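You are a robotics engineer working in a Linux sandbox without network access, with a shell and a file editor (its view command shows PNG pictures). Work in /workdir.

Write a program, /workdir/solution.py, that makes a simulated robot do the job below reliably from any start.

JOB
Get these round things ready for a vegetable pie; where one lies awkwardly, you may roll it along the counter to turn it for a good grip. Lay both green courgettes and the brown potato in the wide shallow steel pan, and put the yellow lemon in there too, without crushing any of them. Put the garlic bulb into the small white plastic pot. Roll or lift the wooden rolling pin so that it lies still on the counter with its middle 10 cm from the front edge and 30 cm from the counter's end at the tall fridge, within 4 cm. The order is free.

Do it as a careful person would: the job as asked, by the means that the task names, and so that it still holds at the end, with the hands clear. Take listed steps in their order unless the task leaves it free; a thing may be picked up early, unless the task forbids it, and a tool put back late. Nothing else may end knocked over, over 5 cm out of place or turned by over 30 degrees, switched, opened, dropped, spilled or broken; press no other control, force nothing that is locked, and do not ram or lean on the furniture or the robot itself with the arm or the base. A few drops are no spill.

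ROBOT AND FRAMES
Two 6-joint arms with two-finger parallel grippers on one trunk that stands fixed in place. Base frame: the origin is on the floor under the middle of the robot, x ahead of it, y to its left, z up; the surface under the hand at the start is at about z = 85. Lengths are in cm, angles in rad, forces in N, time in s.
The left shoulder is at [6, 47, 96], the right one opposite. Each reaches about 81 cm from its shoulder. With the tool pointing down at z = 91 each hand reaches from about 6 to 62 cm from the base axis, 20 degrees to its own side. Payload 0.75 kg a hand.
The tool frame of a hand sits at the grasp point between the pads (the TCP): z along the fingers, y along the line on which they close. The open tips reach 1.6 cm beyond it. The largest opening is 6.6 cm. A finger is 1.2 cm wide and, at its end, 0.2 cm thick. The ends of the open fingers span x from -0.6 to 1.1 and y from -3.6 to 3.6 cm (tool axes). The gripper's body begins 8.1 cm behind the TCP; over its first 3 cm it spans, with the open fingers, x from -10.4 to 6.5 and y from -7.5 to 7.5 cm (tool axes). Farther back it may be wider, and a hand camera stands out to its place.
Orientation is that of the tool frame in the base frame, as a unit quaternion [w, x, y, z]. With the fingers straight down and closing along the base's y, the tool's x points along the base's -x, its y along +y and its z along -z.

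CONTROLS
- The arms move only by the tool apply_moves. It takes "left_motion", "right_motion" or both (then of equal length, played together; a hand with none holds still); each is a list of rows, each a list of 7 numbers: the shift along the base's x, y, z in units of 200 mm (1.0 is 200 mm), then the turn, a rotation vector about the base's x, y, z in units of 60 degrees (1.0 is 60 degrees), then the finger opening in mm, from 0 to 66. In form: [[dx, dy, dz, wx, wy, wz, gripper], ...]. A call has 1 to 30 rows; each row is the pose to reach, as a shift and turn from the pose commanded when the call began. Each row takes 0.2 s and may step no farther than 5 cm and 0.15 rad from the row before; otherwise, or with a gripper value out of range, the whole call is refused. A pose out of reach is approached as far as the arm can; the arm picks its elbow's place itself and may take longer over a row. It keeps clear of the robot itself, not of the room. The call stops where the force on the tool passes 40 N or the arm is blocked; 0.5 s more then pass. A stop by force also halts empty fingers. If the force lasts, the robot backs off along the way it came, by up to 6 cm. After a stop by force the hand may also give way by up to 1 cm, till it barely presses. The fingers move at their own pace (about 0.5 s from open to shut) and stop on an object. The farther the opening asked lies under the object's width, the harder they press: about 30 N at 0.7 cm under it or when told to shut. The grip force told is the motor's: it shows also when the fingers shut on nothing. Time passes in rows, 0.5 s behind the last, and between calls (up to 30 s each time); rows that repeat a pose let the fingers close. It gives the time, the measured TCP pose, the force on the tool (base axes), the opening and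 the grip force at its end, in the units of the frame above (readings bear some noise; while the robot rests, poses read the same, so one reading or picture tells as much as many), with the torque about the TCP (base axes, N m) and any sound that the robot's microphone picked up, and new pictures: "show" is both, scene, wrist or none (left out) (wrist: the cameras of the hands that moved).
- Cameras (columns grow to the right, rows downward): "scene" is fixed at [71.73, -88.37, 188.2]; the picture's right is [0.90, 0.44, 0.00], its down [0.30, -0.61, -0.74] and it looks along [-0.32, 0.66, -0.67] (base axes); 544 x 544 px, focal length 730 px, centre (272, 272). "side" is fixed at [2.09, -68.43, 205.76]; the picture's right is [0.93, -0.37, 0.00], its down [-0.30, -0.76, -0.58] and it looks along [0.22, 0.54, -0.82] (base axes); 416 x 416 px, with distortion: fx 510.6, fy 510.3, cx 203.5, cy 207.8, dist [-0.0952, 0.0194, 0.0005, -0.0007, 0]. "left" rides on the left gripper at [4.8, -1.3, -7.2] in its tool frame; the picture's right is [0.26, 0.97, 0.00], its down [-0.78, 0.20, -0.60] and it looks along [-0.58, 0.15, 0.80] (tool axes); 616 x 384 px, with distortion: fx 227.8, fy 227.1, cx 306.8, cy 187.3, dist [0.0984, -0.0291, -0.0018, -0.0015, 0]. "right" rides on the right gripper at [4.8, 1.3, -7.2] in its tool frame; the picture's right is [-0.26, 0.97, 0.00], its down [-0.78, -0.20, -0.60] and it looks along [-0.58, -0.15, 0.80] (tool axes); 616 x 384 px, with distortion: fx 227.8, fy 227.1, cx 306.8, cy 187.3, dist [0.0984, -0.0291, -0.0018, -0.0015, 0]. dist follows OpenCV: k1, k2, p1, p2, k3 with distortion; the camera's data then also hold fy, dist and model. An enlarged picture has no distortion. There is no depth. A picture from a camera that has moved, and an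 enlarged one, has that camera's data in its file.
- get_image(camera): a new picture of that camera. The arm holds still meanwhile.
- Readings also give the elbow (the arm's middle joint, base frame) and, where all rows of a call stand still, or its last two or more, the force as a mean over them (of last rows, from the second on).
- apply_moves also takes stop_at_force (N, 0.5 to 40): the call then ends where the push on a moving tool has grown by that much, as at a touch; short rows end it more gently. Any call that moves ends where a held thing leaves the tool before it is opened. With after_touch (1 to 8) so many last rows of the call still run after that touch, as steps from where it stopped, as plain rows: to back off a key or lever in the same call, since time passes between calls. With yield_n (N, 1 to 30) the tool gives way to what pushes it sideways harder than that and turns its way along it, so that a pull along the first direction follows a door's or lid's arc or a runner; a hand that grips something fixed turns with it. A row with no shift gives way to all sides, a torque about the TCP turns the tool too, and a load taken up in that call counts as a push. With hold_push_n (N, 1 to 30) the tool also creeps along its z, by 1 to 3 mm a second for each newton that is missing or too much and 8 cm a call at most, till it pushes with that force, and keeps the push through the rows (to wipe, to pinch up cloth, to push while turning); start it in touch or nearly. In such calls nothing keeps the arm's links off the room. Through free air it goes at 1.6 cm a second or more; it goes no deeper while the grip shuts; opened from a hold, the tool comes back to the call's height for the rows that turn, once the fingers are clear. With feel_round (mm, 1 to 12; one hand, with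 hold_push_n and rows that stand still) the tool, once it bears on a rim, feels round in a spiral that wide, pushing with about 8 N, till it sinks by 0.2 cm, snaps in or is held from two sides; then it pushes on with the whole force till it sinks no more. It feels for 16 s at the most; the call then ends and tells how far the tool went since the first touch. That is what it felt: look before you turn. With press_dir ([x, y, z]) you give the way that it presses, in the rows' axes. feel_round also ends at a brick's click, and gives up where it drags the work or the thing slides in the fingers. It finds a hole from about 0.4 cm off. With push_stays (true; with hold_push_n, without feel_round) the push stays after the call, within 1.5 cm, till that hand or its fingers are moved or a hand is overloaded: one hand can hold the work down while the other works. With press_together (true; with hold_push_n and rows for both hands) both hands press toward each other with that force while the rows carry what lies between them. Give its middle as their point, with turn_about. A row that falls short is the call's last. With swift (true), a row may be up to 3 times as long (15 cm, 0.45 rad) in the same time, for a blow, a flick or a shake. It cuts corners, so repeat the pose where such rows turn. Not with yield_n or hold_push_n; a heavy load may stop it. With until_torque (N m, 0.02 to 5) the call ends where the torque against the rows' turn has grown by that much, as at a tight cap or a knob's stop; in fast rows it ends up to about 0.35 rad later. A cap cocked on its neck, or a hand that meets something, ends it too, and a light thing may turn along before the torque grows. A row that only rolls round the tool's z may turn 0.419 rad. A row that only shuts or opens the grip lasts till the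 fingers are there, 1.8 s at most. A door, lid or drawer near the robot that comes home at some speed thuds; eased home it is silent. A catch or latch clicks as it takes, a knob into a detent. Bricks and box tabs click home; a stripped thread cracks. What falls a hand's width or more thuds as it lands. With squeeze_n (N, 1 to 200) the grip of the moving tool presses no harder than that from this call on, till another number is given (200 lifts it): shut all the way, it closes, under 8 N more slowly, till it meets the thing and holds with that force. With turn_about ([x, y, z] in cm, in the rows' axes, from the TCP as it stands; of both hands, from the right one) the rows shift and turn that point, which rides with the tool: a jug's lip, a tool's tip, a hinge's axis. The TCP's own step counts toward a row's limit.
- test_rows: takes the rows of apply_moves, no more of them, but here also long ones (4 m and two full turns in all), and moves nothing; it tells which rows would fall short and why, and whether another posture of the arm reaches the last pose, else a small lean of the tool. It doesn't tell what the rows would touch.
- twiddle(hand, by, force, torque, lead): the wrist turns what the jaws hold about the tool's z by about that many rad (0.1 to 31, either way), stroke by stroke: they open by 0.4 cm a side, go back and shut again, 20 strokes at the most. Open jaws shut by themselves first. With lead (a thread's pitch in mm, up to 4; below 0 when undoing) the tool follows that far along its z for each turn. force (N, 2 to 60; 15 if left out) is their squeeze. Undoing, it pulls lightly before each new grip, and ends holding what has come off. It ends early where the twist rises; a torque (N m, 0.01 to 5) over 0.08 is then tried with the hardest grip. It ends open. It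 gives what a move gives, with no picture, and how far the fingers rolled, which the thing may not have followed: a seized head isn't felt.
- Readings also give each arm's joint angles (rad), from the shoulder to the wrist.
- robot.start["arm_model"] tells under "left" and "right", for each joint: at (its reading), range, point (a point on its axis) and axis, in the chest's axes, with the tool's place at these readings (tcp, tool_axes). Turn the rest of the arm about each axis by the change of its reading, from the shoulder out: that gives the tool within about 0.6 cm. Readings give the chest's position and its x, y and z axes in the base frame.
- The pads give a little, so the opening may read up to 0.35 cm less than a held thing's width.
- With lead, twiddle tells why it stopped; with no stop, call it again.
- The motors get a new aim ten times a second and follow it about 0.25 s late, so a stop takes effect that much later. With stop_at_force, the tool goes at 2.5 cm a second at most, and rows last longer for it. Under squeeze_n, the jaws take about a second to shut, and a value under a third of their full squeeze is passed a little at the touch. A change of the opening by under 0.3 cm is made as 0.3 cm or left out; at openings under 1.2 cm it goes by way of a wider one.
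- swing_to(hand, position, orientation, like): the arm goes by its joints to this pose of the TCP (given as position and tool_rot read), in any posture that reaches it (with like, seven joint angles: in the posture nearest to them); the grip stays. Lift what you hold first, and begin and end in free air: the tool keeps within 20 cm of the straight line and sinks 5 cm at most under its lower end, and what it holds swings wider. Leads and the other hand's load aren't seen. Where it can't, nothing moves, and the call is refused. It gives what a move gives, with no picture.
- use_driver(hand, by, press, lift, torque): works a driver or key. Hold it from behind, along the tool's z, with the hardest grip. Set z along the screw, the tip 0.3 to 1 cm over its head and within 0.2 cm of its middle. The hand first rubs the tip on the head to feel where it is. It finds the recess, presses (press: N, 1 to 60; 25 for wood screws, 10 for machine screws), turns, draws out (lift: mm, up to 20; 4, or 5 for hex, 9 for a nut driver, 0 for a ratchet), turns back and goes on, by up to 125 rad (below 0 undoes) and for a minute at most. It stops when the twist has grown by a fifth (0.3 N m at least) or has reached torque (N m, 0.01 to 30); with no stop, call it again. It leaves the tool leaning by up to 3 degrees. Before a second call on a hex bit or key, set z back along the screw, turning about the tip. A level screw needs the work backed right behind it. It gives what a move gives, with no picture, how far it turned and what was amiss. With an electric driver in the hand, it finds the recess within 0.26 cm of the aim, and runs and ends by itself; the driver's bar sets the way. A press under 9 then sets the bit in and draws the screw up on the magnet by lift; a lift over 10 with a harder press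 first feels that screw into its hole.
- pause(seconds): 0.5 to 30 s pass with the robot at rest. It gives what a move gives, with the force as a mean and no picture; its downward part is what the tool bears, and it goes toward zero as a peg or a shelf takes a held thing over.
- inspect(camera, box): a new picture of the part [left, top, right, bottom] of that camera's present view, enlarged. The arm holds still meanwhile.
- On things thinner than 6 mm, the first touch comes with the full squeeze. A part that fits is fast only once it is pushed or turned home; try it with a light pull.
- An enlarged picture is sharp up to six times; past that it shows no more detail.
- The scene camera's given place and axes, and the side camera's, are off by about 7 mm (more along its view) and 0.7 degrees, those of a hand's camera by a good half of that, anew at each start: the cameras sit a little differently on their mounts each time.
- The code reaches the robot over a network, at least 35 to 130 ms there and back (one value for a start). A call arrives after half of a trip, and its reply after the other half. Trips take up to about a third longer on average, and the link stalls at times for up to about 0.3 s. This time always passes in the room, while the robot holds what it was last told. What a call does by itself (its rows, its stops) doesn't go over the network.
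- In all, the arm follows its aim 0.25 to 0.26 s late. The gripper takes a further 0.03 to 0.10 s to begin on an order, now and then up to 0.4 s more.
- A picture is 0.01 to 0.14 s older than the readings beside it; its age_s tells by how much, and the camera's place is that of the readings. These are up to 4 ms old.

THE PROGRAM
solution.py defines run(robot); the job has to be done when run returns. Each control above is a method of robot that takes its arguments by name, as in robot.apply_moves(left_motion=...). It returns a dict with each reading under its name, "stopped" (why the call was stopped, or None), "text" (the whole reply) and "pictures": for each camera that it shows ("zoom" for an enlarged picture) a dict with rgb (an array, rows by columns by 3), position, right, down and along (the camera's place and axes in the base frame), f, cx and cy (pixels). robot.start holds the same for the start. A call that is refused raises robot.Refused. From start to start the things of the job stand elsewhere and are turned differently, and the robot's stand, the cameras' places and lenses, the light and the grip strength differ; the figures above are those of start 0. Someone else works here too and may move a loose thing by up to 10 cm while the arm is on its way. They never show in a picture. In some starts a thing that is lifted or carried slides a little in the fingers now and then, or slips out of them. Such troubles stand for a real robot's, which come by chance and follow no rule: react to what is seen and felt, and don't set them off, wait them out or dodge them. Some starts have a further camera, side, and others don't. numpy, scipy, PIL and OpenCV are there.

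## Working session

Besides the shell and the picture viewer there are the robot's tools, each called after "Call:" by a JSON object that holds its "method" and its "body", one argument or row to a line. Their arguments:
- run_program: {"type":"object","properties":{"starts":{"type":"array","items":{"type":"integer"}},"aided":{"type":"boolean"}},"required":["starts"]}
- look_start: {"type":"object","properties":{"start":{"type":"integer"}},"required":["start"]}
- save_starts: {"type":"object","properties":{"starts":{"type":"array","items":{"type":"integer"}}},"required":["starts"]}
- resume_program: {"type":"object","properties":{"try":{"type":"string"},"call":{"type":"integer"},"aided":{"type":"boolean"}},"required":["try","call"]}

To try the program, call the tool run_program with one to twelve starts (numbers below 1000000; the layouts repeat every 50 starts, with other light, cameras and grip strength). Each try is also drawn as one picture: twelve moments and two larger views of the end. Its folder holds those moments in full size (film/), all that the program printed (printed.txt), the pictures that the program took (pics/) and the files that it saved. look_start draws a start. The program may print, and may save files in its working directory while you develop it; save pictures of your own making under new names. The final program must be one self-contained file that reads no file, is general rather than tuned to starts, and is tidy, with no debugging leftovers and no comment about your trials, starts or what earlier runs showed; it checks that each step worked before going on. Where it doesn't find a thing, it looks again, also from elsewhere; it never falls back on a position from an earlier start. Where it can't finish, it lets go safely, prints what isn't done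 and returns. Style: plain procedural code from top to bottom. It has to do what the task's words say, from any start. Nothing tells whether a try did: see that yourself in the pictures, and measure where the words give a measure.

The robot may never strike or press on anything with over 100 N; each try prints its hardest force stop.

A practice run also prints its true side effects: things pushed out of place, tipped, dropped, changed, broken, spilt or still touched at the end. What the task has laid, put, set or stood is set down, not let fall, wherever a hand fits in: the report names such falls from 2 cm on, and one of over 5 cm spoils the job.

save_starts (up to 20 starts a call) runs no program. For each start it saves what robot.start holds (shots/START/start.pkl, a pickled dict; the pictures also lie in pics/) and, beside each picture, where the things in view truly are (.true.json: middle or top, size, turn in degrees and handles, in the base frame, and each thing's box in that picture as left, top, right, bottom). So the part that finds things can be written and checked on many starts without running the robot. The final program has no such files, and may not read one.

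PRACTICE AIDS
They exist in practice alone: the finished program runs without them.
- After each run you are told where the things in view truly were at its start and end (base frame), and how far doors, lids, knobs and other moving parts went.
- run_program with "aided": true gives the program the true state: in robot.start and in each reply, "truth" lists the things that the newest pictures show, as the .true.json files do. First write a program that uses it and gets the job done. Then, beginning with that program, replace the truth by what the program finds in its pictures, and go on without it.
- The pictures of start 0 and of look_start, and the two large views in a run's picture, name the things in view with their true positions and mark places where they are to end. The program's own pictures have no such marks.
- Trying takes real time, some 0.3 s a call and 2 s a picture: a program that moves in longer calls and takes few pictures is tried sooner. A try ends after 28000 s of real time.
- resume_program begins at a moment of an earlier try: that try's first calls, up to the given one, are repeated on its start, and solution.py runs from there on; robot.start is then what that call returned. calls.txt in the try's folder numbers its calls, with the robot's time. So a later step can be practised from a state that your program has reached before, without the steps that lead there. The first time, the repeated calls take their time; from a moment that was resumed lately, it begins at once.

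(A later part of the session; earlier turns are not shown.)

```bash
cd /workdir/dev; cat p_3_plan.py
```

```text
# ---------------------------------------------------------------- planning

def pose_rotation(poses):
    return Rotation.from_euler("ZXY", poses[..., 3:]) * DOWN


def azimuth(hand, places):
    return np.arctan2(places[..., 1] - SHOULDERS[hand][1], places[..., 0] - SHOULDERS[hand][0])


def stretch(hand, positions, pointing):
    """Distance from the shoulder to the wrist, and the wrist's bend."""
    wrist = positions - WRIST * pointing - SHOULDERS[hand]
    far = np.linalg.norm(wrist, axis=-1)
    slope = (np.arcsin(wrist[..., 2] / far) - np.arccos(np.minimum(far / ARM, 1)))[..., None]
    forearm = np.cos(slope) * unit(wrist * [1, 1, 0]) + np.sin(slope) * UP
    return far, np.arccos(np.clip((forearm * pointing).sum(-1), -1, 1))


def strain(far, bend):
    """Cost of having the wrist so far from the shoulder and so bent."""
    cost = 2.5 * np.exp(np.minimum(far - REACH, 0) / 1.1) + np.maximum(23 - far, 0) / 2 + 10 * np.maximum(0.6 - bend, 0)
    return np.where((far < REACH) & (bend < WRIST_BEND), cost, NEVER)


def others_than(name, things):
    return [(KIND_OF[other], spot) for other, spot in things.items() if other != name]


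def hand_points(opening):
    """Points on the outside of the fingers and of the gripper's body, in tool axes."""
    points = []
    for side in (-1, 1):
        for height in (0, 1.2, 2.4, 3.6, 4.8, 6.4):
            taper = min(height, 4.8)
            points += [(x, side * (opening / 2 + 0.15 + 0.47 * taper), TIP - height)
                       for x in (-0.3 - 0.19 * taper, 0.8 + 0.21 * taper)]
        points += [(2.6, side * (opening / 2 + 2.4), -3.9), (2.2, side * 7.5, -8.1), (-2.2, side * 7.5, -8.1),
                   (3, side * 3.5, -8.1), (6.3, side * 2, -7.8), (4.6, side * 2, -6.6), (-10.4, side * 3, -8.1),
                   (-6, side * 3, -8.1)]
    return np.array(points)


def girth(kind, along):
    """Radius of a thing at a distance from its middle."""
    return np.where(np.abs(along) > 14, 1.2, KINDS[kind]["radius"])


def beads(kind, spots):
    """Middles and radii of balls that fill a thing at each of the spots."""
    core = KINDS[kind]["half"] - KINDS[kind]["radius"] + 1.4 * (kind == "rolling pin")
    along = np.linspace(-core, core, 1 + int(np.ceil(core / 1.4)) + (core > 0))
    return spots[..., None, :3] + along[:, None] * heading(spots[..., None, 3]), girth(kind, 1.15 * along)


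def clearance(kind, spot, points, inside=False):
    """How far points stay from a thing and from all that is under it; inside: from the pan's walls."""
    if kind in ("pan", "pot"):
        rise, rounding = points[..., 2] - spot[2] - 0.3, 0
        if kind == "pot":
            level = np.linalg.norm(points[..., :2] - spot[:2], axis=-1) - POT_RADIUS - 0.1
        else:
            level = np.where(inside, 0.2 * np.minimum(rise, 0) - pan_distance(spot, points),
                             pan_distance(spot, points, 0) - 0.3) - 0.55
    else:
        x, y, rise = np.moveaxis(points - spot[..., :3], -1, 0)
        cos, sin = np.cos(spot[..., 3]), np.sin(spot[..., 3])
        along = x * cos + y * sin
        rounding = girth(kind, along)
        level = np.hypot(np.maximum(np.abs(along) + rounding - KINDS[kind]["half"], 0), y * cos - x * sin)
    return np.hypot(np.maximum(level, 0), np.maximum(rise, 0)) + np.minimum(np.maximum(level, rise), 0) - rounding


def gap_between(kind, spots, other, other_spot):
    """How far a thing at each of the spots stays from another."""
    middles, radii = beads(kind, spots)
    return (clearance(other, other_spot, middles) - radii).min(-1)


def tightness(gap):
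    """Cost of passing something by this gap."""
    return 3 * np.exp(-np.maximum(gap, -1) / 0.5) + 10 * np.maximum(-1 - gap, 0)


def crowding(points, radii, others):
    """Cost of rows of balls, each row being one piece that comes down among the other things."""
    cost = np.zeros(len(points))
    for kind, spot in others:
        inside = kind == "pan" and pan_distance(spot, points[:, :1]) < 0
        gap = (clearance(kind, spot, points, inside) - radii).min(1)
        cost += tightness(gap + LEEWAY * (kind in VEGETABLES))
    return cost


def holding_poses(kind, spots, angles, opening, offset=None):
    """Poses with the given angles that hold a thing at the spots, and how far each is raised to spare the tips.

    offset is the place of the thing's middle in tool axes."""
    axes = pose_rotation(np.c_[np.zeros_like(angles), angles]).as_matrix()
    if offset is None:
        offset = [0.25, 0, KINDS[kind]["grip"] - KINDS[kind]["height"]]
    positions = spots[:, :3] - axes @ offset
    lowest = positions[:, 2] + (axes[:, 2] @ hand_points(opening).T).min(1)
    raised = np.maximum(spots[:, 2] - KINDS[kind]["height"] + 0.5 - lowest, 0)
    return np.c_[positions + raised[:, None] * UP, angles], axes, raised


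def holds(kind, spots, hand, others):
    """For each spot and each of PITCHES, the cost and the pose of the hand's best hold on a thing there.

    The rolling pin, being heavy, counts as a centimetre farther out."""
    opening = 2 * KINDS[kind]["radius"] + 1
    tilts = grid(PITCHES, ROLLS, [0, np.pi])
    each, tilt = np.repeat(spots, len(tilts), 0), np.tile(tilts, (len(spots), 1))
    angles = np.c_[each[:, 3] + tilt[:, 2], tilt[:, 1], tilt[:, 0]]
    poses, axes, raised = holding_poses(kind, each, angles, opening)
    twist = np.abs(wrap(poses[:, 3] - azimuth(hand, poses)))
    far, bend = stretch(hand, poses[:, :3], axes[:, :, 2])
    cost = (strain(far + (kind == "rolling pin"), bend) + 2 * raised ** 2
            + 3 * poses[:, 5] ** 2 + 8 * poses[:, 4] ** 2 + 3 * np.maximum(twist - 1.6, 0) ** 2)
    usable = (twist < 2.3) & (cost < NEVER)
    points = poses[usable, None, :3] + hand_points(opening) @ axes[usable].transpose(0, 2, 1)
    cost[usable] += crowding(points, 0, others)
    cost = np.where(usable, cost, NEVER).reshape(len(spots), len(PITCHES), -1)
    best = cost.argmin(2)[..., None, None]
    return cost.min(2), np.take_along_axis(poses.reshape(*cost.shape, 6), best, 2)[:, :, 0]


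def picks(kind, spot, hand, others):
    """For each of PITCHES, the cost and the pose of the hand's best grasp on a thing where it lies."""
    turns = np.arange(0, np.pi, np.pi / 12) if kind == "garlic" else np.zeros(1)
    cost, poses = holds(kind, spot + turns[:, None] * [0, 0, 0, 1], hand, others)
    return cost.min(0), poses[cost.argmin(0), np.arange(len(PITCHES))]


def repitching(kind):
    """Cost of taking a thing up at one pitch and setting it down at another."""
    lever = KINDS[kind]["half"] - KINDS[kind]["radius"] + 0.8
    return (lever * (PITCHES[:, None] - PITCHES)) ** 2


def routes(kind, spot, ends, end_costs, others):
    """The cost of bringing a thing to each of the ends in one go, with the hand and its two poses for it."""
    found = []
    for hand in HANDS:
        pick_costs, pick_poses = picks(kind, spot, hand, others)
        costs, poses = end_costs[hand]
        total = (pick_costs[:, None] + repitching(kind) + costs[:, None]).reshape(len(ends), -1)
        first, second = np.divmod(total.argmin(1), len(PITCHES))
        found.append((total.min(1), pick_poses[first], poses[np.arange(len(ends)), second]))
    side = (found[1][0] < found[0][0]).astype(int)
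    return (side, *(np.array(column)[side, np.arange(len(ends))] for column in zip(*found)))


def placings(kind, spots, others, extra=0):
    """For each hand, the costs and poses of setting a thing down at the spots."""
    room = crowding(*beads(kind, spots), others) + extra
    table = {}
    for hand in HANDS:
        costs, poses = np.full((len(spots), len(PITCHES)), NEVER), np.zeros((len(spots), len(PITCHES), 6))
        tried = (room < 25) & (np.linalg.norm(spots[:, :2] - SHOULDERS[hand][:2], axis=1) < 73)
        if tried.any():
            costs[tried], poses[tried] = holds(kind, spots[tried], hand, others)
        table[hand] = (costs + room[:, None], poses)
    return table


def pan_spots(kind, pan, step):
    """Spots all over the floor of the pan."""
    x, y, yaw = grid(np.arange(-11, 11.1, step), np.arange(-8, 8.1, step),
                     np.arange(0, np.pi, np.pi / (12 if kind == "courgette" else 6))).T
    places = pan[:3] + x[:, None] * heading(pan[3]) + y[:, None] * heading(pan[3] + np.pi / 2)
    spots = np.c_[places[:, :2], resting_height(kind, places, pan), pan[3] + yaw]
    return spots[crowding(*beads(kind, spots), [("pan", pan)]) < 3]


def share_pan(names, things, blocked):
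    """A spot in the pan for each named vegetable, so that all have room; those in it stay unless they are in the way.

    blocked holds the spots at which a hand could not come down."""
    pan = things["pan"]
    tables, options = {}, []
    for name in names:
        kind, spot = KIND_OF[name], things[name]
        if kind not in tables:
            spots = pan_spots(kind, pan, 1.0 if kind == "courgette" else 1.33)
            tables[kind] = spots, placings(kind, spots, [("pan", pan)])
        spots, table = tables[kind]
        _, cost, _, poses = routes(kind, spot, spots, table, [("pan", pan)])
        for costs, held in table.values():
            relayed = costs.min(1) + RELAY + 3 < cost
            cost[relayed] = costs.min(1)[relayed] + RELAY + 3
            poses[relayed] = held[relayed, costs.argmin(1)[relayed]]
        cost += sum(4 * (np.linalg.norm(spots[:, :2] - other[:2], axis=1) < 3.5) for other in blocked)
        kept = np.argsort(cost + np.random.default_rng(0).uniform(0, 4, len(cost)))[:400]
        tips = hand_points(2 * KINDS[kind]["radius"] + 1).reshape(2, -1, 3)[:, [2, 3, 6, 7]].reshape(-1, 3)
        fingers = poses[kept, None, :3] + tips @ pose_rotation(poses[kept]).as_matrix().transpose(0, 2, 1)
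        spots, cost = spots[kept], cost[kept]
        if pan_distance(pan, spot) < 0:
            spots, cost = np.vstack([spot, spots]), np.r_[0, cost + 2 * RELAY]
            fingers = np.vstack([fingers[:1] + 50 * UP, fingers])
        options.append((kind, spots, cost, fingers))
    clash = {}
    for i, (kind, spots, _, fingers) in enumerate(options):
        middles, radii = beads(kind, spots)
        points = np.hstack([middles, fingers]).astype(np.float32)
        radii = np.r_[radii, np.zeros(fingers.shape[1])].astype(np.float32)
        for j, (other, places, _, _) in enumerate(options):
            if i != j:
                gaps = clearance(other, places[:, None, None].astype(np.float32), points) - radii
                clash[i, j] = tightness(gaps.min(2) + LEEWAY)
                if pan_distance(pan, things[names[i]]) < 0 and pan_distance(pan, things[names[j]]) < 0:
                    clash[i, j][0, 0] = 0
    clash = {(i, j): np.maximum(clash[i, j], clash[j, i].T) for i, j in clash}
    order = range(len(options))
    choice = [np.random.default_rng(i).integers(len(options[i][2]), size=800) for i in order]
    for i in 4 * list(order):
        choice[i] = (options[i][2] + sum(clash[i, j][choice[j]] for j in order if j != i)).argmin(1)
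    total = sum(options[i][2][choice[i]] + sum(clash[i, j][choice[j], choice[i]] for j in range(i)) for i in order)
    return {name: options[i][1][choice[i][total.argmin()]] for i, name in enumerate(names)}


def pose_in_pot(pot, angles, opening):
    """Poses with the fingertips as deep in the pot as leaves them room to let go."""
    dip = np.clip(6.9 - opening, 1.4, 2.6)
    tips = pose_rotation(np.r_["-1", np.zeros_like(angles), angles]).apply([0.25, 0, TIP - dip])
    return np.r_["-1", pot[:3] - tips, angles]


def pot_placings(pot):
    """For each hand, the costs and poses that put the fingertips just inside the pot."""
    table = {}
    for hand in HANDS:
        pitches = np.linspace(-0.7, 0, 15)
        angles = np.c_[np.full(len(pitches), azimuth(hand, pot)), 0 * pitches, pitches]
        poses = pose_in_pot(pot, angles, 2 * KINDS["garlic"]["radius"])
        costs = strain(*stretch(hand, poses[:, :3], pose_rotation(poses).apply(UP))) + 5 * pitches ** 2
        nearest = np.abs(PITCHES - pitches[costs.argmin()]).argmin()
        table[hand] = (np.where(np.arange(len(PITCHES)) == nearest, costs.min(), NEVER)[None],
                       np.tile(poses[costs.argmin()], (1, len(PITCHES), 1)))
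    return table


def pin_goal(corner):
    return corner[:3] + 10 * heading(corner[3]) - 30 * heading(corner[3] + np.pi / 2)


def is_done(name, things, corner):
    spot = things[name]
    if name == "rolling pin":
        return apart(spot, pin_goal(corner)) < 2.3
    if name == "garlic":
        return "pot" in things and apart(spot, things["pot"]) < 3.5
    return pan_distance(things["pan"], spot) < 0


def counter_spots(kind, corner, pan):
    """Spots on the front part of the counter where a thing may be put down for a while."""
    x, y, yaw = grid(corner[0] + np.arange(6, 32, 2), np.arange(-24, 25, 2), np.arange(0, np.pi, np.pi / 12)).T
    spots = np.c_[x, y, np.full(len(x), TOP + KINDS[kind]["height"]), yaw]
    middles = beads(kind, spots)[0]
    overhang = 7 * (kind == "rolling pin")
    return spots[(middles[..., 0].min(1) > corner[0] + 5 - overhang) & (middles[..., 0].max(1) < corner[0] + 36)
                 & (middles[..., 1].max(1) < corner[1] - 6) & (pan_distance(pan, spots) > 0)]


def end_placings(name, things, corner, shares):
    """The spots where a thing may end, and for each hand the costs and poses of setting it down there."""
    kind, others = KIND_OF[name], others_than(name, things)
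    if name == "garlic":
        return things["pot"][None], pot_placings(things["pot"])
    if name in FOR_PAN:
        return shares[name][None], placings(kind, shares[name][None], others)
    x, y, turn = grid(np.arange(-1.5, 1.6, 0.5), [-1, 0, 1], np.arange(-0.6, 0.61, 0.1)).T
    ends = np.c_[pin_goal(corner)[:2] + np.c_[x, y], 0 * x + TOP + KINDS[kind]["height"], corner[3] + np.pi / 2 + turn]
    return ends, placings(kind, ends, others, 0.6 * (x ** 2 + y ** 2) + 4 * turn ** 2)


def transfer(name, spots, table, things, waiting, failures):
    """The cheapest way to take a thing to one of the spots in one go, leaving room round the waiting things."""
    kind = KIND_OF[name]
    table = {hand: (costs + 2 * max(failures[name, hand] - 1, 0), poses) for hand, (costs, poses) in table.items()}
    sides, costs, grasps, releases = routes(kind, things[name], spots, table, others_than(name, things))
    for other in waiting:
        if other != name and name != "garlic":
            gap = gap_between(kind, spots, KIND_OF[other], things[other])
            costs = costs + 1.5 * np.maximum(4 - gap, 0) * (pan_distance(things["pan"], spots) > 0)
    best = costs.argmin()
    return dict(name=name, cost=costs[best], hand=HANDS[sides[best]], grasp=grasps[best], release=releases[best],
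                spot=spots[best])


def best_transfer(names, things, corner, shares, waiting, failures):
    """The cheapest step that takes one of the named things to its place, or to where a hand can take it on."""
    steps = [transfer(name, *end_placings(name, things, corner, shares), things, waiting, failures) for name in names]
    for name in names if min(step["cost"] for step in steps) > EASY else ():
        kind = KIND_OF[name]
        spots = counter_spots(kind, corner, things["pan"])
        if name in FOR_PAN:
            spots = np.vstack([spots, pan_spots(kind, things["pan"], 2)])
        table = placings(kind, spots, others_than(name, things))
        settled = {other: spot for other, spot in things.items() if other not in waiting}
        final = end_placings(name, settled, corner, shares)[1]
        onward = np.min([(table[hand][0][:, :, None] + repitching(kind) + final[hand][0].min(0)).min((1, 2))
                         for hand in HANDS], 0)
        table = {hand: (costs + onward[:, None] + RELAY, poses) for hand, (costs, poses) in table.items()}
        steps.append(transfer(name, spots, table, things, waiting, failures))
    return min(steps, key=lambda step: step["cost"])


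def next_transfer(names, things, corner, failures, blocked):
    """The best next step for the named things, or None. The rolling pin comes last, unless it is in the way."""
    vegetables = [name for name in names if name in FOR_PAN]
    filled = all(is_done(name, things, corner) for name in vegetables)
    shares = {} if filled else share_pan(vegetables, things, blocked)
    waiting = [name for name in names if name != "rolling pin" and
               (not is_done(name, things, corner) or not np.array_equal(shares.get(name, things[name]), things[name]))]
    if not waiting:
        if "rolling pin" not in names or is_done("rolling pin", things, corner):
            return None
        return best_transfer(["rolling pin"], things, corner, shares, waiting, failures)
    step = best_transfer(waiting, things, corner, shares, waiting, failures)
    if step["cost"] > EASY and "rolling pin" in names:
        without_pin = {name: spot for name, spot in things.items() if name != "rolling pin"}
        if best_transfer(waiting, without_pin, corner, shares, waiting, failures)["cost"] < step["cost"] - 2:
            aside = best_transfer(["rolling pin"], things, corner, shares, waiting, failures)
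            if aside["cost"] < step["cost"] + 3 and apart(aside["spot"], things["rolling pin"]) > 2:
                return aside
    return step
```

```bash
cd /workdir/dev; cat p_4_move.py p_5_look.py
```

```text
# ---------------------------------------------------------------- moving the arms

def hand_pose(job, hand):
    return np.r_[job.reading[hand + "_position"], (tool_rotation(job.reading, hand) * DOWN.inv()).as_euler("ZXY")]


def wrist_of(hand, pose):
    """From the shoulder to the wrist."""
    return pose[:3] + pose_rotation(pose).apply([0, 0, -WRIST]) - SHOULDERS[hand]


def within(hand, pose, reach):
    """The pose, drawn in level toward the shoulder till the wrist is no farther from it than reach."""
    wrist = wrist_of(hand, pose)
    excess = np.linalg.norm(wrist[:2]) - np.sqrt(max(reach ** 2 - wrist[2] ** 2, 0))
    return np.r_[pose[:2] - unit(wrist[:2]) * max(excess, 0), pose[2:]]


def reachable(hand, pose):
    """The pose, drawn in toward the shoulder till the arm can take it."""
    for reach in np.arange(ARM - 0.2, 45, -0.1):
        nearer = within(hand, pose, reach)
        if stretch(hand, nearer[:3], pose_rotation(nearer).apply(UP))[1] < WRIST_BEND:
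            break
    return nearer


def lifted(hand, pose, rise):
    """The pose straight above, or on an arc about the shoulder where the arm is nearly straight."""
    reach = max(np.linalg.norm(wrist_of(hand, pose)), EASY_REACH - 0.5) + 0.08 * rise
    return within(hand, pose + [0, 0, rise, 0, 0, 0], min(reach, ARM - 0.7))


def backed_off(hand, pose, rise):
    """The pose drawn back along the fingers."""
    back = np.r_[pose[:3] + pose_rotation(pose).apply([0, 0, -rise / np.cos(pose[5])]), pose[3:]]
    return within(hand, back, max(np.linalg.norm(wrist_of(hand, pose)), EASY_REACH))


def arm_angles(hand, pose):
    """The upper arm's rise and the elbow's bend."""
    wrist = wrist_of(hand, pose)
    bend = 2 * np.arccos(min(np.linalg.norm(wrist) / ARM, 1))
    return np.arcsin(unit(wrist)[2]) + bend / 2, bend


def wrist_at(bearing, rise, bend):
    """From the shoulder to the wrist, at these angles of the arm."""
    slope = np.asarray(rise - bend / 2)[..., None]
    return ARM * np.cos(bend / 2)[..., None] * (np.cos(slope) * heading(bearing) + np.sin(slope) * UP)


def arch(hand, pose):
    """Two poses by which to get out to a pose at which the arm is nearly straight, or else none.

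    Going straight out or in there, the friction of shoulder and elbow adds up to a reading that stops the arm;
    over this arch the two joints turn against each other."""
    wrist = wrist_of(hand, pose)
    if np.linalg.norm(wrist) < EASY_REACH + 0.3:
        return []
    foot = within(hand, pose, EASY_REACH)
    top = wrist_at(np.arctan2(wrist[1], wrist[0]), arm_angles(hand, foot)[0] + 0.025, arm_angles(hand, pose)[1] - 0.05)
    top = np.r_[pose[:3] + top - wrist, pose[3:]]
    return [foot, top] if apart(reachable(hand, top), top) < 5 else []


def swing(hand, start, end, step):
    """Poses a row apart, after start up to end, that turn each joint one way only and start and stop softly."""
    joints = []
    for pose in (start, end):
        bearing = azimuth(hand, wrist_of(hand, pose) + SHOULDERS[hand])
        joints.append(np.r_[bearing, arm_angles(hand, pose), wrap(pose[3] - bearing), pose[4:]])
    for count in range(2, 200):
        speeds = np.minimum(np.minimum(np.arange(1, count + 1), np.arange(count, 0, -1)), 3)
        rows = joints[0] + (joints[1] - joints[0]) * np.r_[0, np.cumsum(speeds)][:, None] / speeds.sum()
        poses = np.c_[SHOULDERS[hand] + wrist_at(*rows.T[:3]), rows[:, 0] + rows[:, 3], rows[:, 4:]]
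        turns = pose_rotation(poses)
        poses[:, :3] += turns.apply([0, 0, WRIST])
        if (np.linalg.norm(np.diff(poses[:, :3], axis=0), axis=1).max() < step
                and (turns[1:] * turns[:-1].inv()).magnitude().max() < min(0.05 * step, 0.14)):
            break
    return poses[1:]


def play(job, hand, waypoints, step, show="none"):
    """Commands a hand through the waypoints. False if it was stopped or did not get there."""
    poses, waypoints = [job.aim[hand]], [reachable(hand, pose) for pose in waypoints]
    for start, end in zip(poses + waypoints, waypoints):
        for pose in swing(hand, start, end, step):
            last, pose = poses[-1], reachable(hand, pose)
            count = int(np.linalg.norm(pose[:3] - last[:3]) / 4.8) + 1
            poses += [np.r_[place, pose[3:]] for place in np.linspace(last[:3], pose[:3], count + 1)[1:]]
    poses = np.array(poses[1:])
    for first in range(0, len(poses), 22):
        part, aim = poses[first:first + 22], job.aim[hand]
        turns = (pose_rotation(part) * pose_rotation(aim).inv()).as_rotvec()
        rows = np.c_[(part[:, :3] - aim[:3]) / 20, turns / np.radians(60), np.full(len(part), 10 * job.opening[hand])]
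        try:
            job.reading = job.robot.apply_moves(**{hand + "_motion": rows.tolist()},
                                                show=show if first + 22 >= len(poses) else "none")
        except job.robot.Refused:
            return False
        if job.reading["stopped"] or "out of reach" in job.reading["text"]:
            job.aim[hand] = hand_pose(job, hand)
            return False
        job.aim[hand] = part[-1]
    return True


def travel(job, hand, pose, step=4.0, show="none"):
    """Moves a hand through free air to a pose, with further tries if it is stopped."""
    for slower in (1, 0.6, 0.4):
        if play(job, hand, arch(hand, job.aim[hand])[::-1] + arch(hand, pose) + [pose], slower * step, show):
            return True
        if job.opening[hand] == 0 and job.reading[hand + "_opening"] < 2:
            break
    return False


def creep(job, hand, pose, step=1.0, show="none"):
    """Moves a hand a short way to a pose, making up for how far it now lies off its command."""
    miss = pose - hand_pose(job, hand)
    return play(job, hand, [job.aim[hand] + np.r_[miss[:3], wrap(miss[3:])]], step, show)


def come_down(job, hand, pose, raised):
    """Comes down to a pose in short steps, till it is there or bears on something. Gives the height that is left.

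    raised(hand, pose, rise) is the way down."""
    stops = pushes = 0
    for _ in range(10):
        left = hand_pose(job, hand)[2] - pose[2]
        rise = max([0] + [rise for rise in (7, 4.5, 2.7, 1.2) if rise < left - 0.5])
        stops += not creep(job, hand, raised(hand, pose, rise))
        pushes += rise == 0
        left = hand_pose(job, hand)[2] - pose[2]
        bears = job.reading[hand + "_contact_force"][2] > TOUCH and left > rise + 0.3
        if left < 0.4 * max(pushes, 1) or stops > 1 or bears:
            break
    return left


def rise_to(job, hand, height, show="none"):
    """Takes a hand up to a height, unless it is there already."""
    for _ in range(3):
        aim = job.aim[hand]
        if aim[2] > height - 0.5 or play(job, hand, [lifted(hand, aim, height - aim[2])], 1.5, show):
            return True
    return False


def set_fingers(job, hand, opening, **options):
    job.opening[hand] = float(np.clip(opening, 0, WIDEST))
    rows = [[0] * 6 + [10 * job.opening[hand]]] * 3
    job.reading = job.robot.apply_moves(**{hand + "_motion": rows}, show="none", **options)


def park(job, hand):
    """Takes an empty hand up and back, out of the way of the other hand and the scene camera. True once it is."""
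    side = np.sign(SHOULDERS[hand][1])
    rest = np.array([7, 26 * side, 112, -side * np.pi / 2, 0, 0])
    for _ in range(3):
        if np.linalg.norm(hand_pose(job, hand)[:3] - rest[:3]) < 5:
            return True
        if rise_to(job, hand, CLEAR):
            job.opening[hand] = WIDEST
            travel(job, hand, rest)
        job.aim[hand] = hand_pose(job, hand)
    return False


# ---------------------------------------------------------------- looking

def zoom(job, middle, half):
    """An enlarged scene picture of what lies within half of a point."""
    scene = job.robot.start["pictures"]["scene"]
    size = np.array(scene["rgb"].shape[1::-1])
    reach = min(half * scene["f"] / ((middle - scene["position"]) @ scene["along"]), size.min() / 2 - 1)
    centre = np.clip(project(scene, middle), reach, size - reach)
    box = np.r_[centre - reach, centre + reach].astype(int).tolist()
    return job.robot.inspect(camera="scene", box=box)["pictures"]["zoom"]


def calibrate(job):
    """Finds how the cameras sit on their mounts, from where they show the fingertips."""
    eye, sightings = job.robot.start["pictures"]["scene"]["position"], []
    for hand in HANDS:
        side, readings, seen = np.sign(SHOULDERS[hand][1]), [job.robot.start], 0
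        for x, y in ((44, 22), (36, 8), (34, 28), (50, 32)):
            place = np.array([x, side * y, CLEAR + 2])
            bearing = azimuth(hand, place)
            yaw = bearing + np.clip(wrap(np.arctan2(place[1] - eye[1], x - eye[0]) - bearing), -1.9, 1.9)
            if seen == 2 or not travel(job, hand, np.r_[place, yaw, 0, 0], show="wrist"):
                continue
            readings.append(job.reading)
            first = zoom(job, place, 11)
            set_fingers(job, hand, 0)
            shut, second = job.reading, zoom(job, place, 11)
            set_fingers(job, hand, WIDEST)
            pixel = fingertip_pixel(hand, readings[-1], shut, first, second)
            if pixel is not None:
                sightings.append((second, fingertips(shut, hand), pixel))
                seen += 1
        job.mount[hand] = mount_error(readings, hand)
        park(job, hand)
    job.scene_error = scene_error(sightings)


def scene_view(job):
    return make_view(adjusted(job.robot.get_image(camera="scene")["pictures"]["scene"], *job.scene_error))


def hand_view(job, hand):
    """The view of a hand's camera in the last reply, or a new one."""
    picture = job.reading["pictures"].get(hand) or job.robot.get_image(camera=hand)["pictures"][hand]
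    picture = adjusted(picture, tool_rotation(job.reading, hand).apply(job.mount[hand]))
    return make_view(picture, painted(picture, finger_shape(job.reading, hand, 7, 0.12)))


def views_from_above(job, hands):
    """Takes the hands over the counter in turn, and yields their views."""
    for hand in hands:
        side = np.sign(SHOULDERS[hand][1])
        for x, y in ((24, 42), (44, 42), (44, 18), (24, 14)):
            place = np.array([x, side * y, TOP + 20])
            if travel(job, hand, np.r_[place, azimuth(hand, place) / 2, 0, -0.1], show="wrist"):
                yield hand_view(job, hand)
        park(job, hand)


def fits_of(job, name, view):
    """The (score, spot) fits of a thing on the free parts of the counter; if it was seen before, near there."""
    kind, last = KIND_OF[name], job.things.get(name)
    front, end = np.median(job.fronts or [(15, 0)], 0)[0], np.median(job.ends or [70])
    box = np.array([front + 0.5, front + 55, -65, end]) + (kind == "pan") * np.array([10, 0, 0, -12])
    if last is not None:
        box = np.clip(last[[0, 0, 1, 1]] + [-14, 14, -14, 14], box[[0, 0, 2, 2]], box[[1, 1, 3, 3]])
    known = others_than(name, job.things)
    fits = sightings(view, kind, box, dict(known).get("pan"), known, [] if last is None else [last])
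    solids = [thing for thing in known if thing[0] not in VESSELS and kind not in VESSELS]
    return [(score, spot) for score, spot in fits if all(gap_between(kind, spot, *solid) > -2.2 for solid in solids)]


def best_fit(job, name, view, doubted=()):
    """The score and the spot of a thing's best fit. Its last spot counts for more, doubted spots for less."""
    last = job.things.get(name)
    fits = [(score + 0.12 * (last is not None and apart(spot, last) < 2.5)
             - 0.15 * sum(apart(spot, other) < 2.5 for other in doubted), spot)
            for score, spot in fits_of(job, name, view)]
    return max(fits, key=lambda fit: fit[0], default=(0, None))


def agreement(spot, fits):
    """The score that another camera's fits of the pan give to a spot."""
    return max((score * np.exp(-(apart(spot, other) / 5) ** 2 - (wrap(spot[3] - other[3], np.pi) / 0.3) ** 2)
                for score, other in fits), default=0)


def locate_pan(job, view):
    """Finds the pan by the scene camera and the hands' cameras together, as each may see only part of it."""
    job.things.pop("pan", None)
    from_scene, from_hands = fits_of(job, "pan", view), []
    middle = from_scene[0][1] if from_scene and from_scene[0][0] > KINDS["pan"]["sure"] else np.array([55.0, 0])
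    for hand in HANDS:
        bearing = azimuth(hand, middle)
        pose = np.r_[middle[:2] - 22 * heading(bearing)[:2], TOP + 23, bearing, 0, -0.5]
        if travel(job, hand, within(hand, pose, 55), show="wrist"):
            from_hands.append(fits_of(job, "pan", hand_view(job, hand)))
        park(job, hand)
    proposed = [spot for fits in from_hands for _, spot in fits[:2]]
    from_scene += [fit_outline(view, "pan", colour_mask(view, "pan"), spot, None) for spot in proposed]
    fits = [(score + sum(agreement(spot, fits) for fits in from_hands), spot)
            for score, spot in from_scene + [(0.2, spot) for spot in proposed]]
    score, spot = max(fits, key=lambda fit: fit[0], default=(0, None))
    if score > 0.3 * (1 + len(from_hands)):
        job.things["pan"] = spot
        job.not_at["pan"] = [other for score, other in from_scene if score > 0.45 and apart(other, spot) > 3]


def search(job, name, score, spot):
    """Looks by the hands' cameras for a thing of which the scene camera has at best a doubtful fit."""
    for view in views_from_above(job, HANDS[::-1] if name == "lemon" else HANDS):
        score, spot = max((score, spot), best_fit(job, name, view, job.not_at[name]), key=lambda fit: fit[0])
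        if score > 0.75:
            break
    for hand in HANDS:
        park(job, hand)
    if score > KINDS[KIND_OF[name]]["sure"] - 0.12:
        job.things[name] = spot


def note_edges(job, view, end_too=True):
    """Measures the counter's edges once more. Its corner, whose yaw points into it, goes by all measures."""
    known = others_than(None, job.things)
    line = find_front(view, known) if known else None
    job.fronts += [] if line is None else [line]
    if job.fronts and end_too:
        front, yaw = np.median(job.fronts, 0)
        end = find_end(view, known, front, yaw)
        job.ends += [] if end is None else [end]
        if job.ends:
            job.corner = np.r_[front * heading(yaw) + np.median(job.ends) * heading(yaw + np.pi / 2) + TOP * UP, yaw]


def survey(job):
    """Brings the things' spots up to date, with the hands out of the way.

    What a hand's camera checks anyway, on taking it and setting it down, keeps its spot if it does not show well."""
    view = scene_view(job)
    for name in job.lost:
        job.things.pop(name, None)
    job.lost.clear()
    in_pot = "garlic" in job.things and is_done("garlic", job.things, job.corner)
    for name in NAMES:
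        if name == "garlic" and in_pot and "pot" in job.things:
            job.things[name][:2] = job.things["pot"][:2]
            continue
        (score, spot), last = best_fit(job, name, view, job.not_at[name]), job.things.get(name)
        sure = score > KINDS[KIND_OF[name]]["sure"]
        stayed = sure and last is not None and apart(spot, last) < 2.5
        if name == "pan" and not stayed:
            locate_pan(job, view)
        elif sure:
            job.things[name] = np.r_[spot[:3], last[3]] if stayed and name in ("potato", "lemon") else spot
        elif (last is None or name in ("rolling pin", "pot")) and job.searches[name] < 3:
            job.searches[name] += 1
            job.things.pop(name, None)
            search(job, name, score, spot)
        if name in ("pan", "lemon") and job.corner is None:
            # The edges tell what comes next from the floor and the fridge, which look much like it.
            note_edges(job, view, end_too=name == "lemon")
    note_edges(job, view)
    if job.corner is None:
        for view in views_from_above(job, ["left"]):
            note_edges(job, view)


def look_closely(job, name, hand):
    """Corrects a thing's spot by a hand's camera. False if it is not seen.

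    That camera sees only one end of a long thing, so it cannot tell well how far along its length it lies."""
    score, spot = best_fit(job, name, hand_view(job, hand))
    if score < KINDS[KIND_OF[name]]["sure"] - 0.1:
        return False
    if KIND_OF[name] in LONG:
        spot[:3] -= (spot - job.things[name])[:3] @ heading(spot[3]) * heading(spot[3])
    job.things[name] = spot
    return True


def has_moved(job, name, spot, leeway):
    """Whether the scene camera shows that a thing has left the spot; if so, it notes the new one."""
    score, seen = best_fit(job, name, scene_view(job), job.not_at[name])
    moved = score > KINDS[KIND_OF[name]]["sure"] and apart(seen, spot) > leeway
    if moved:
        job.things[name] = seen
    return moved
```

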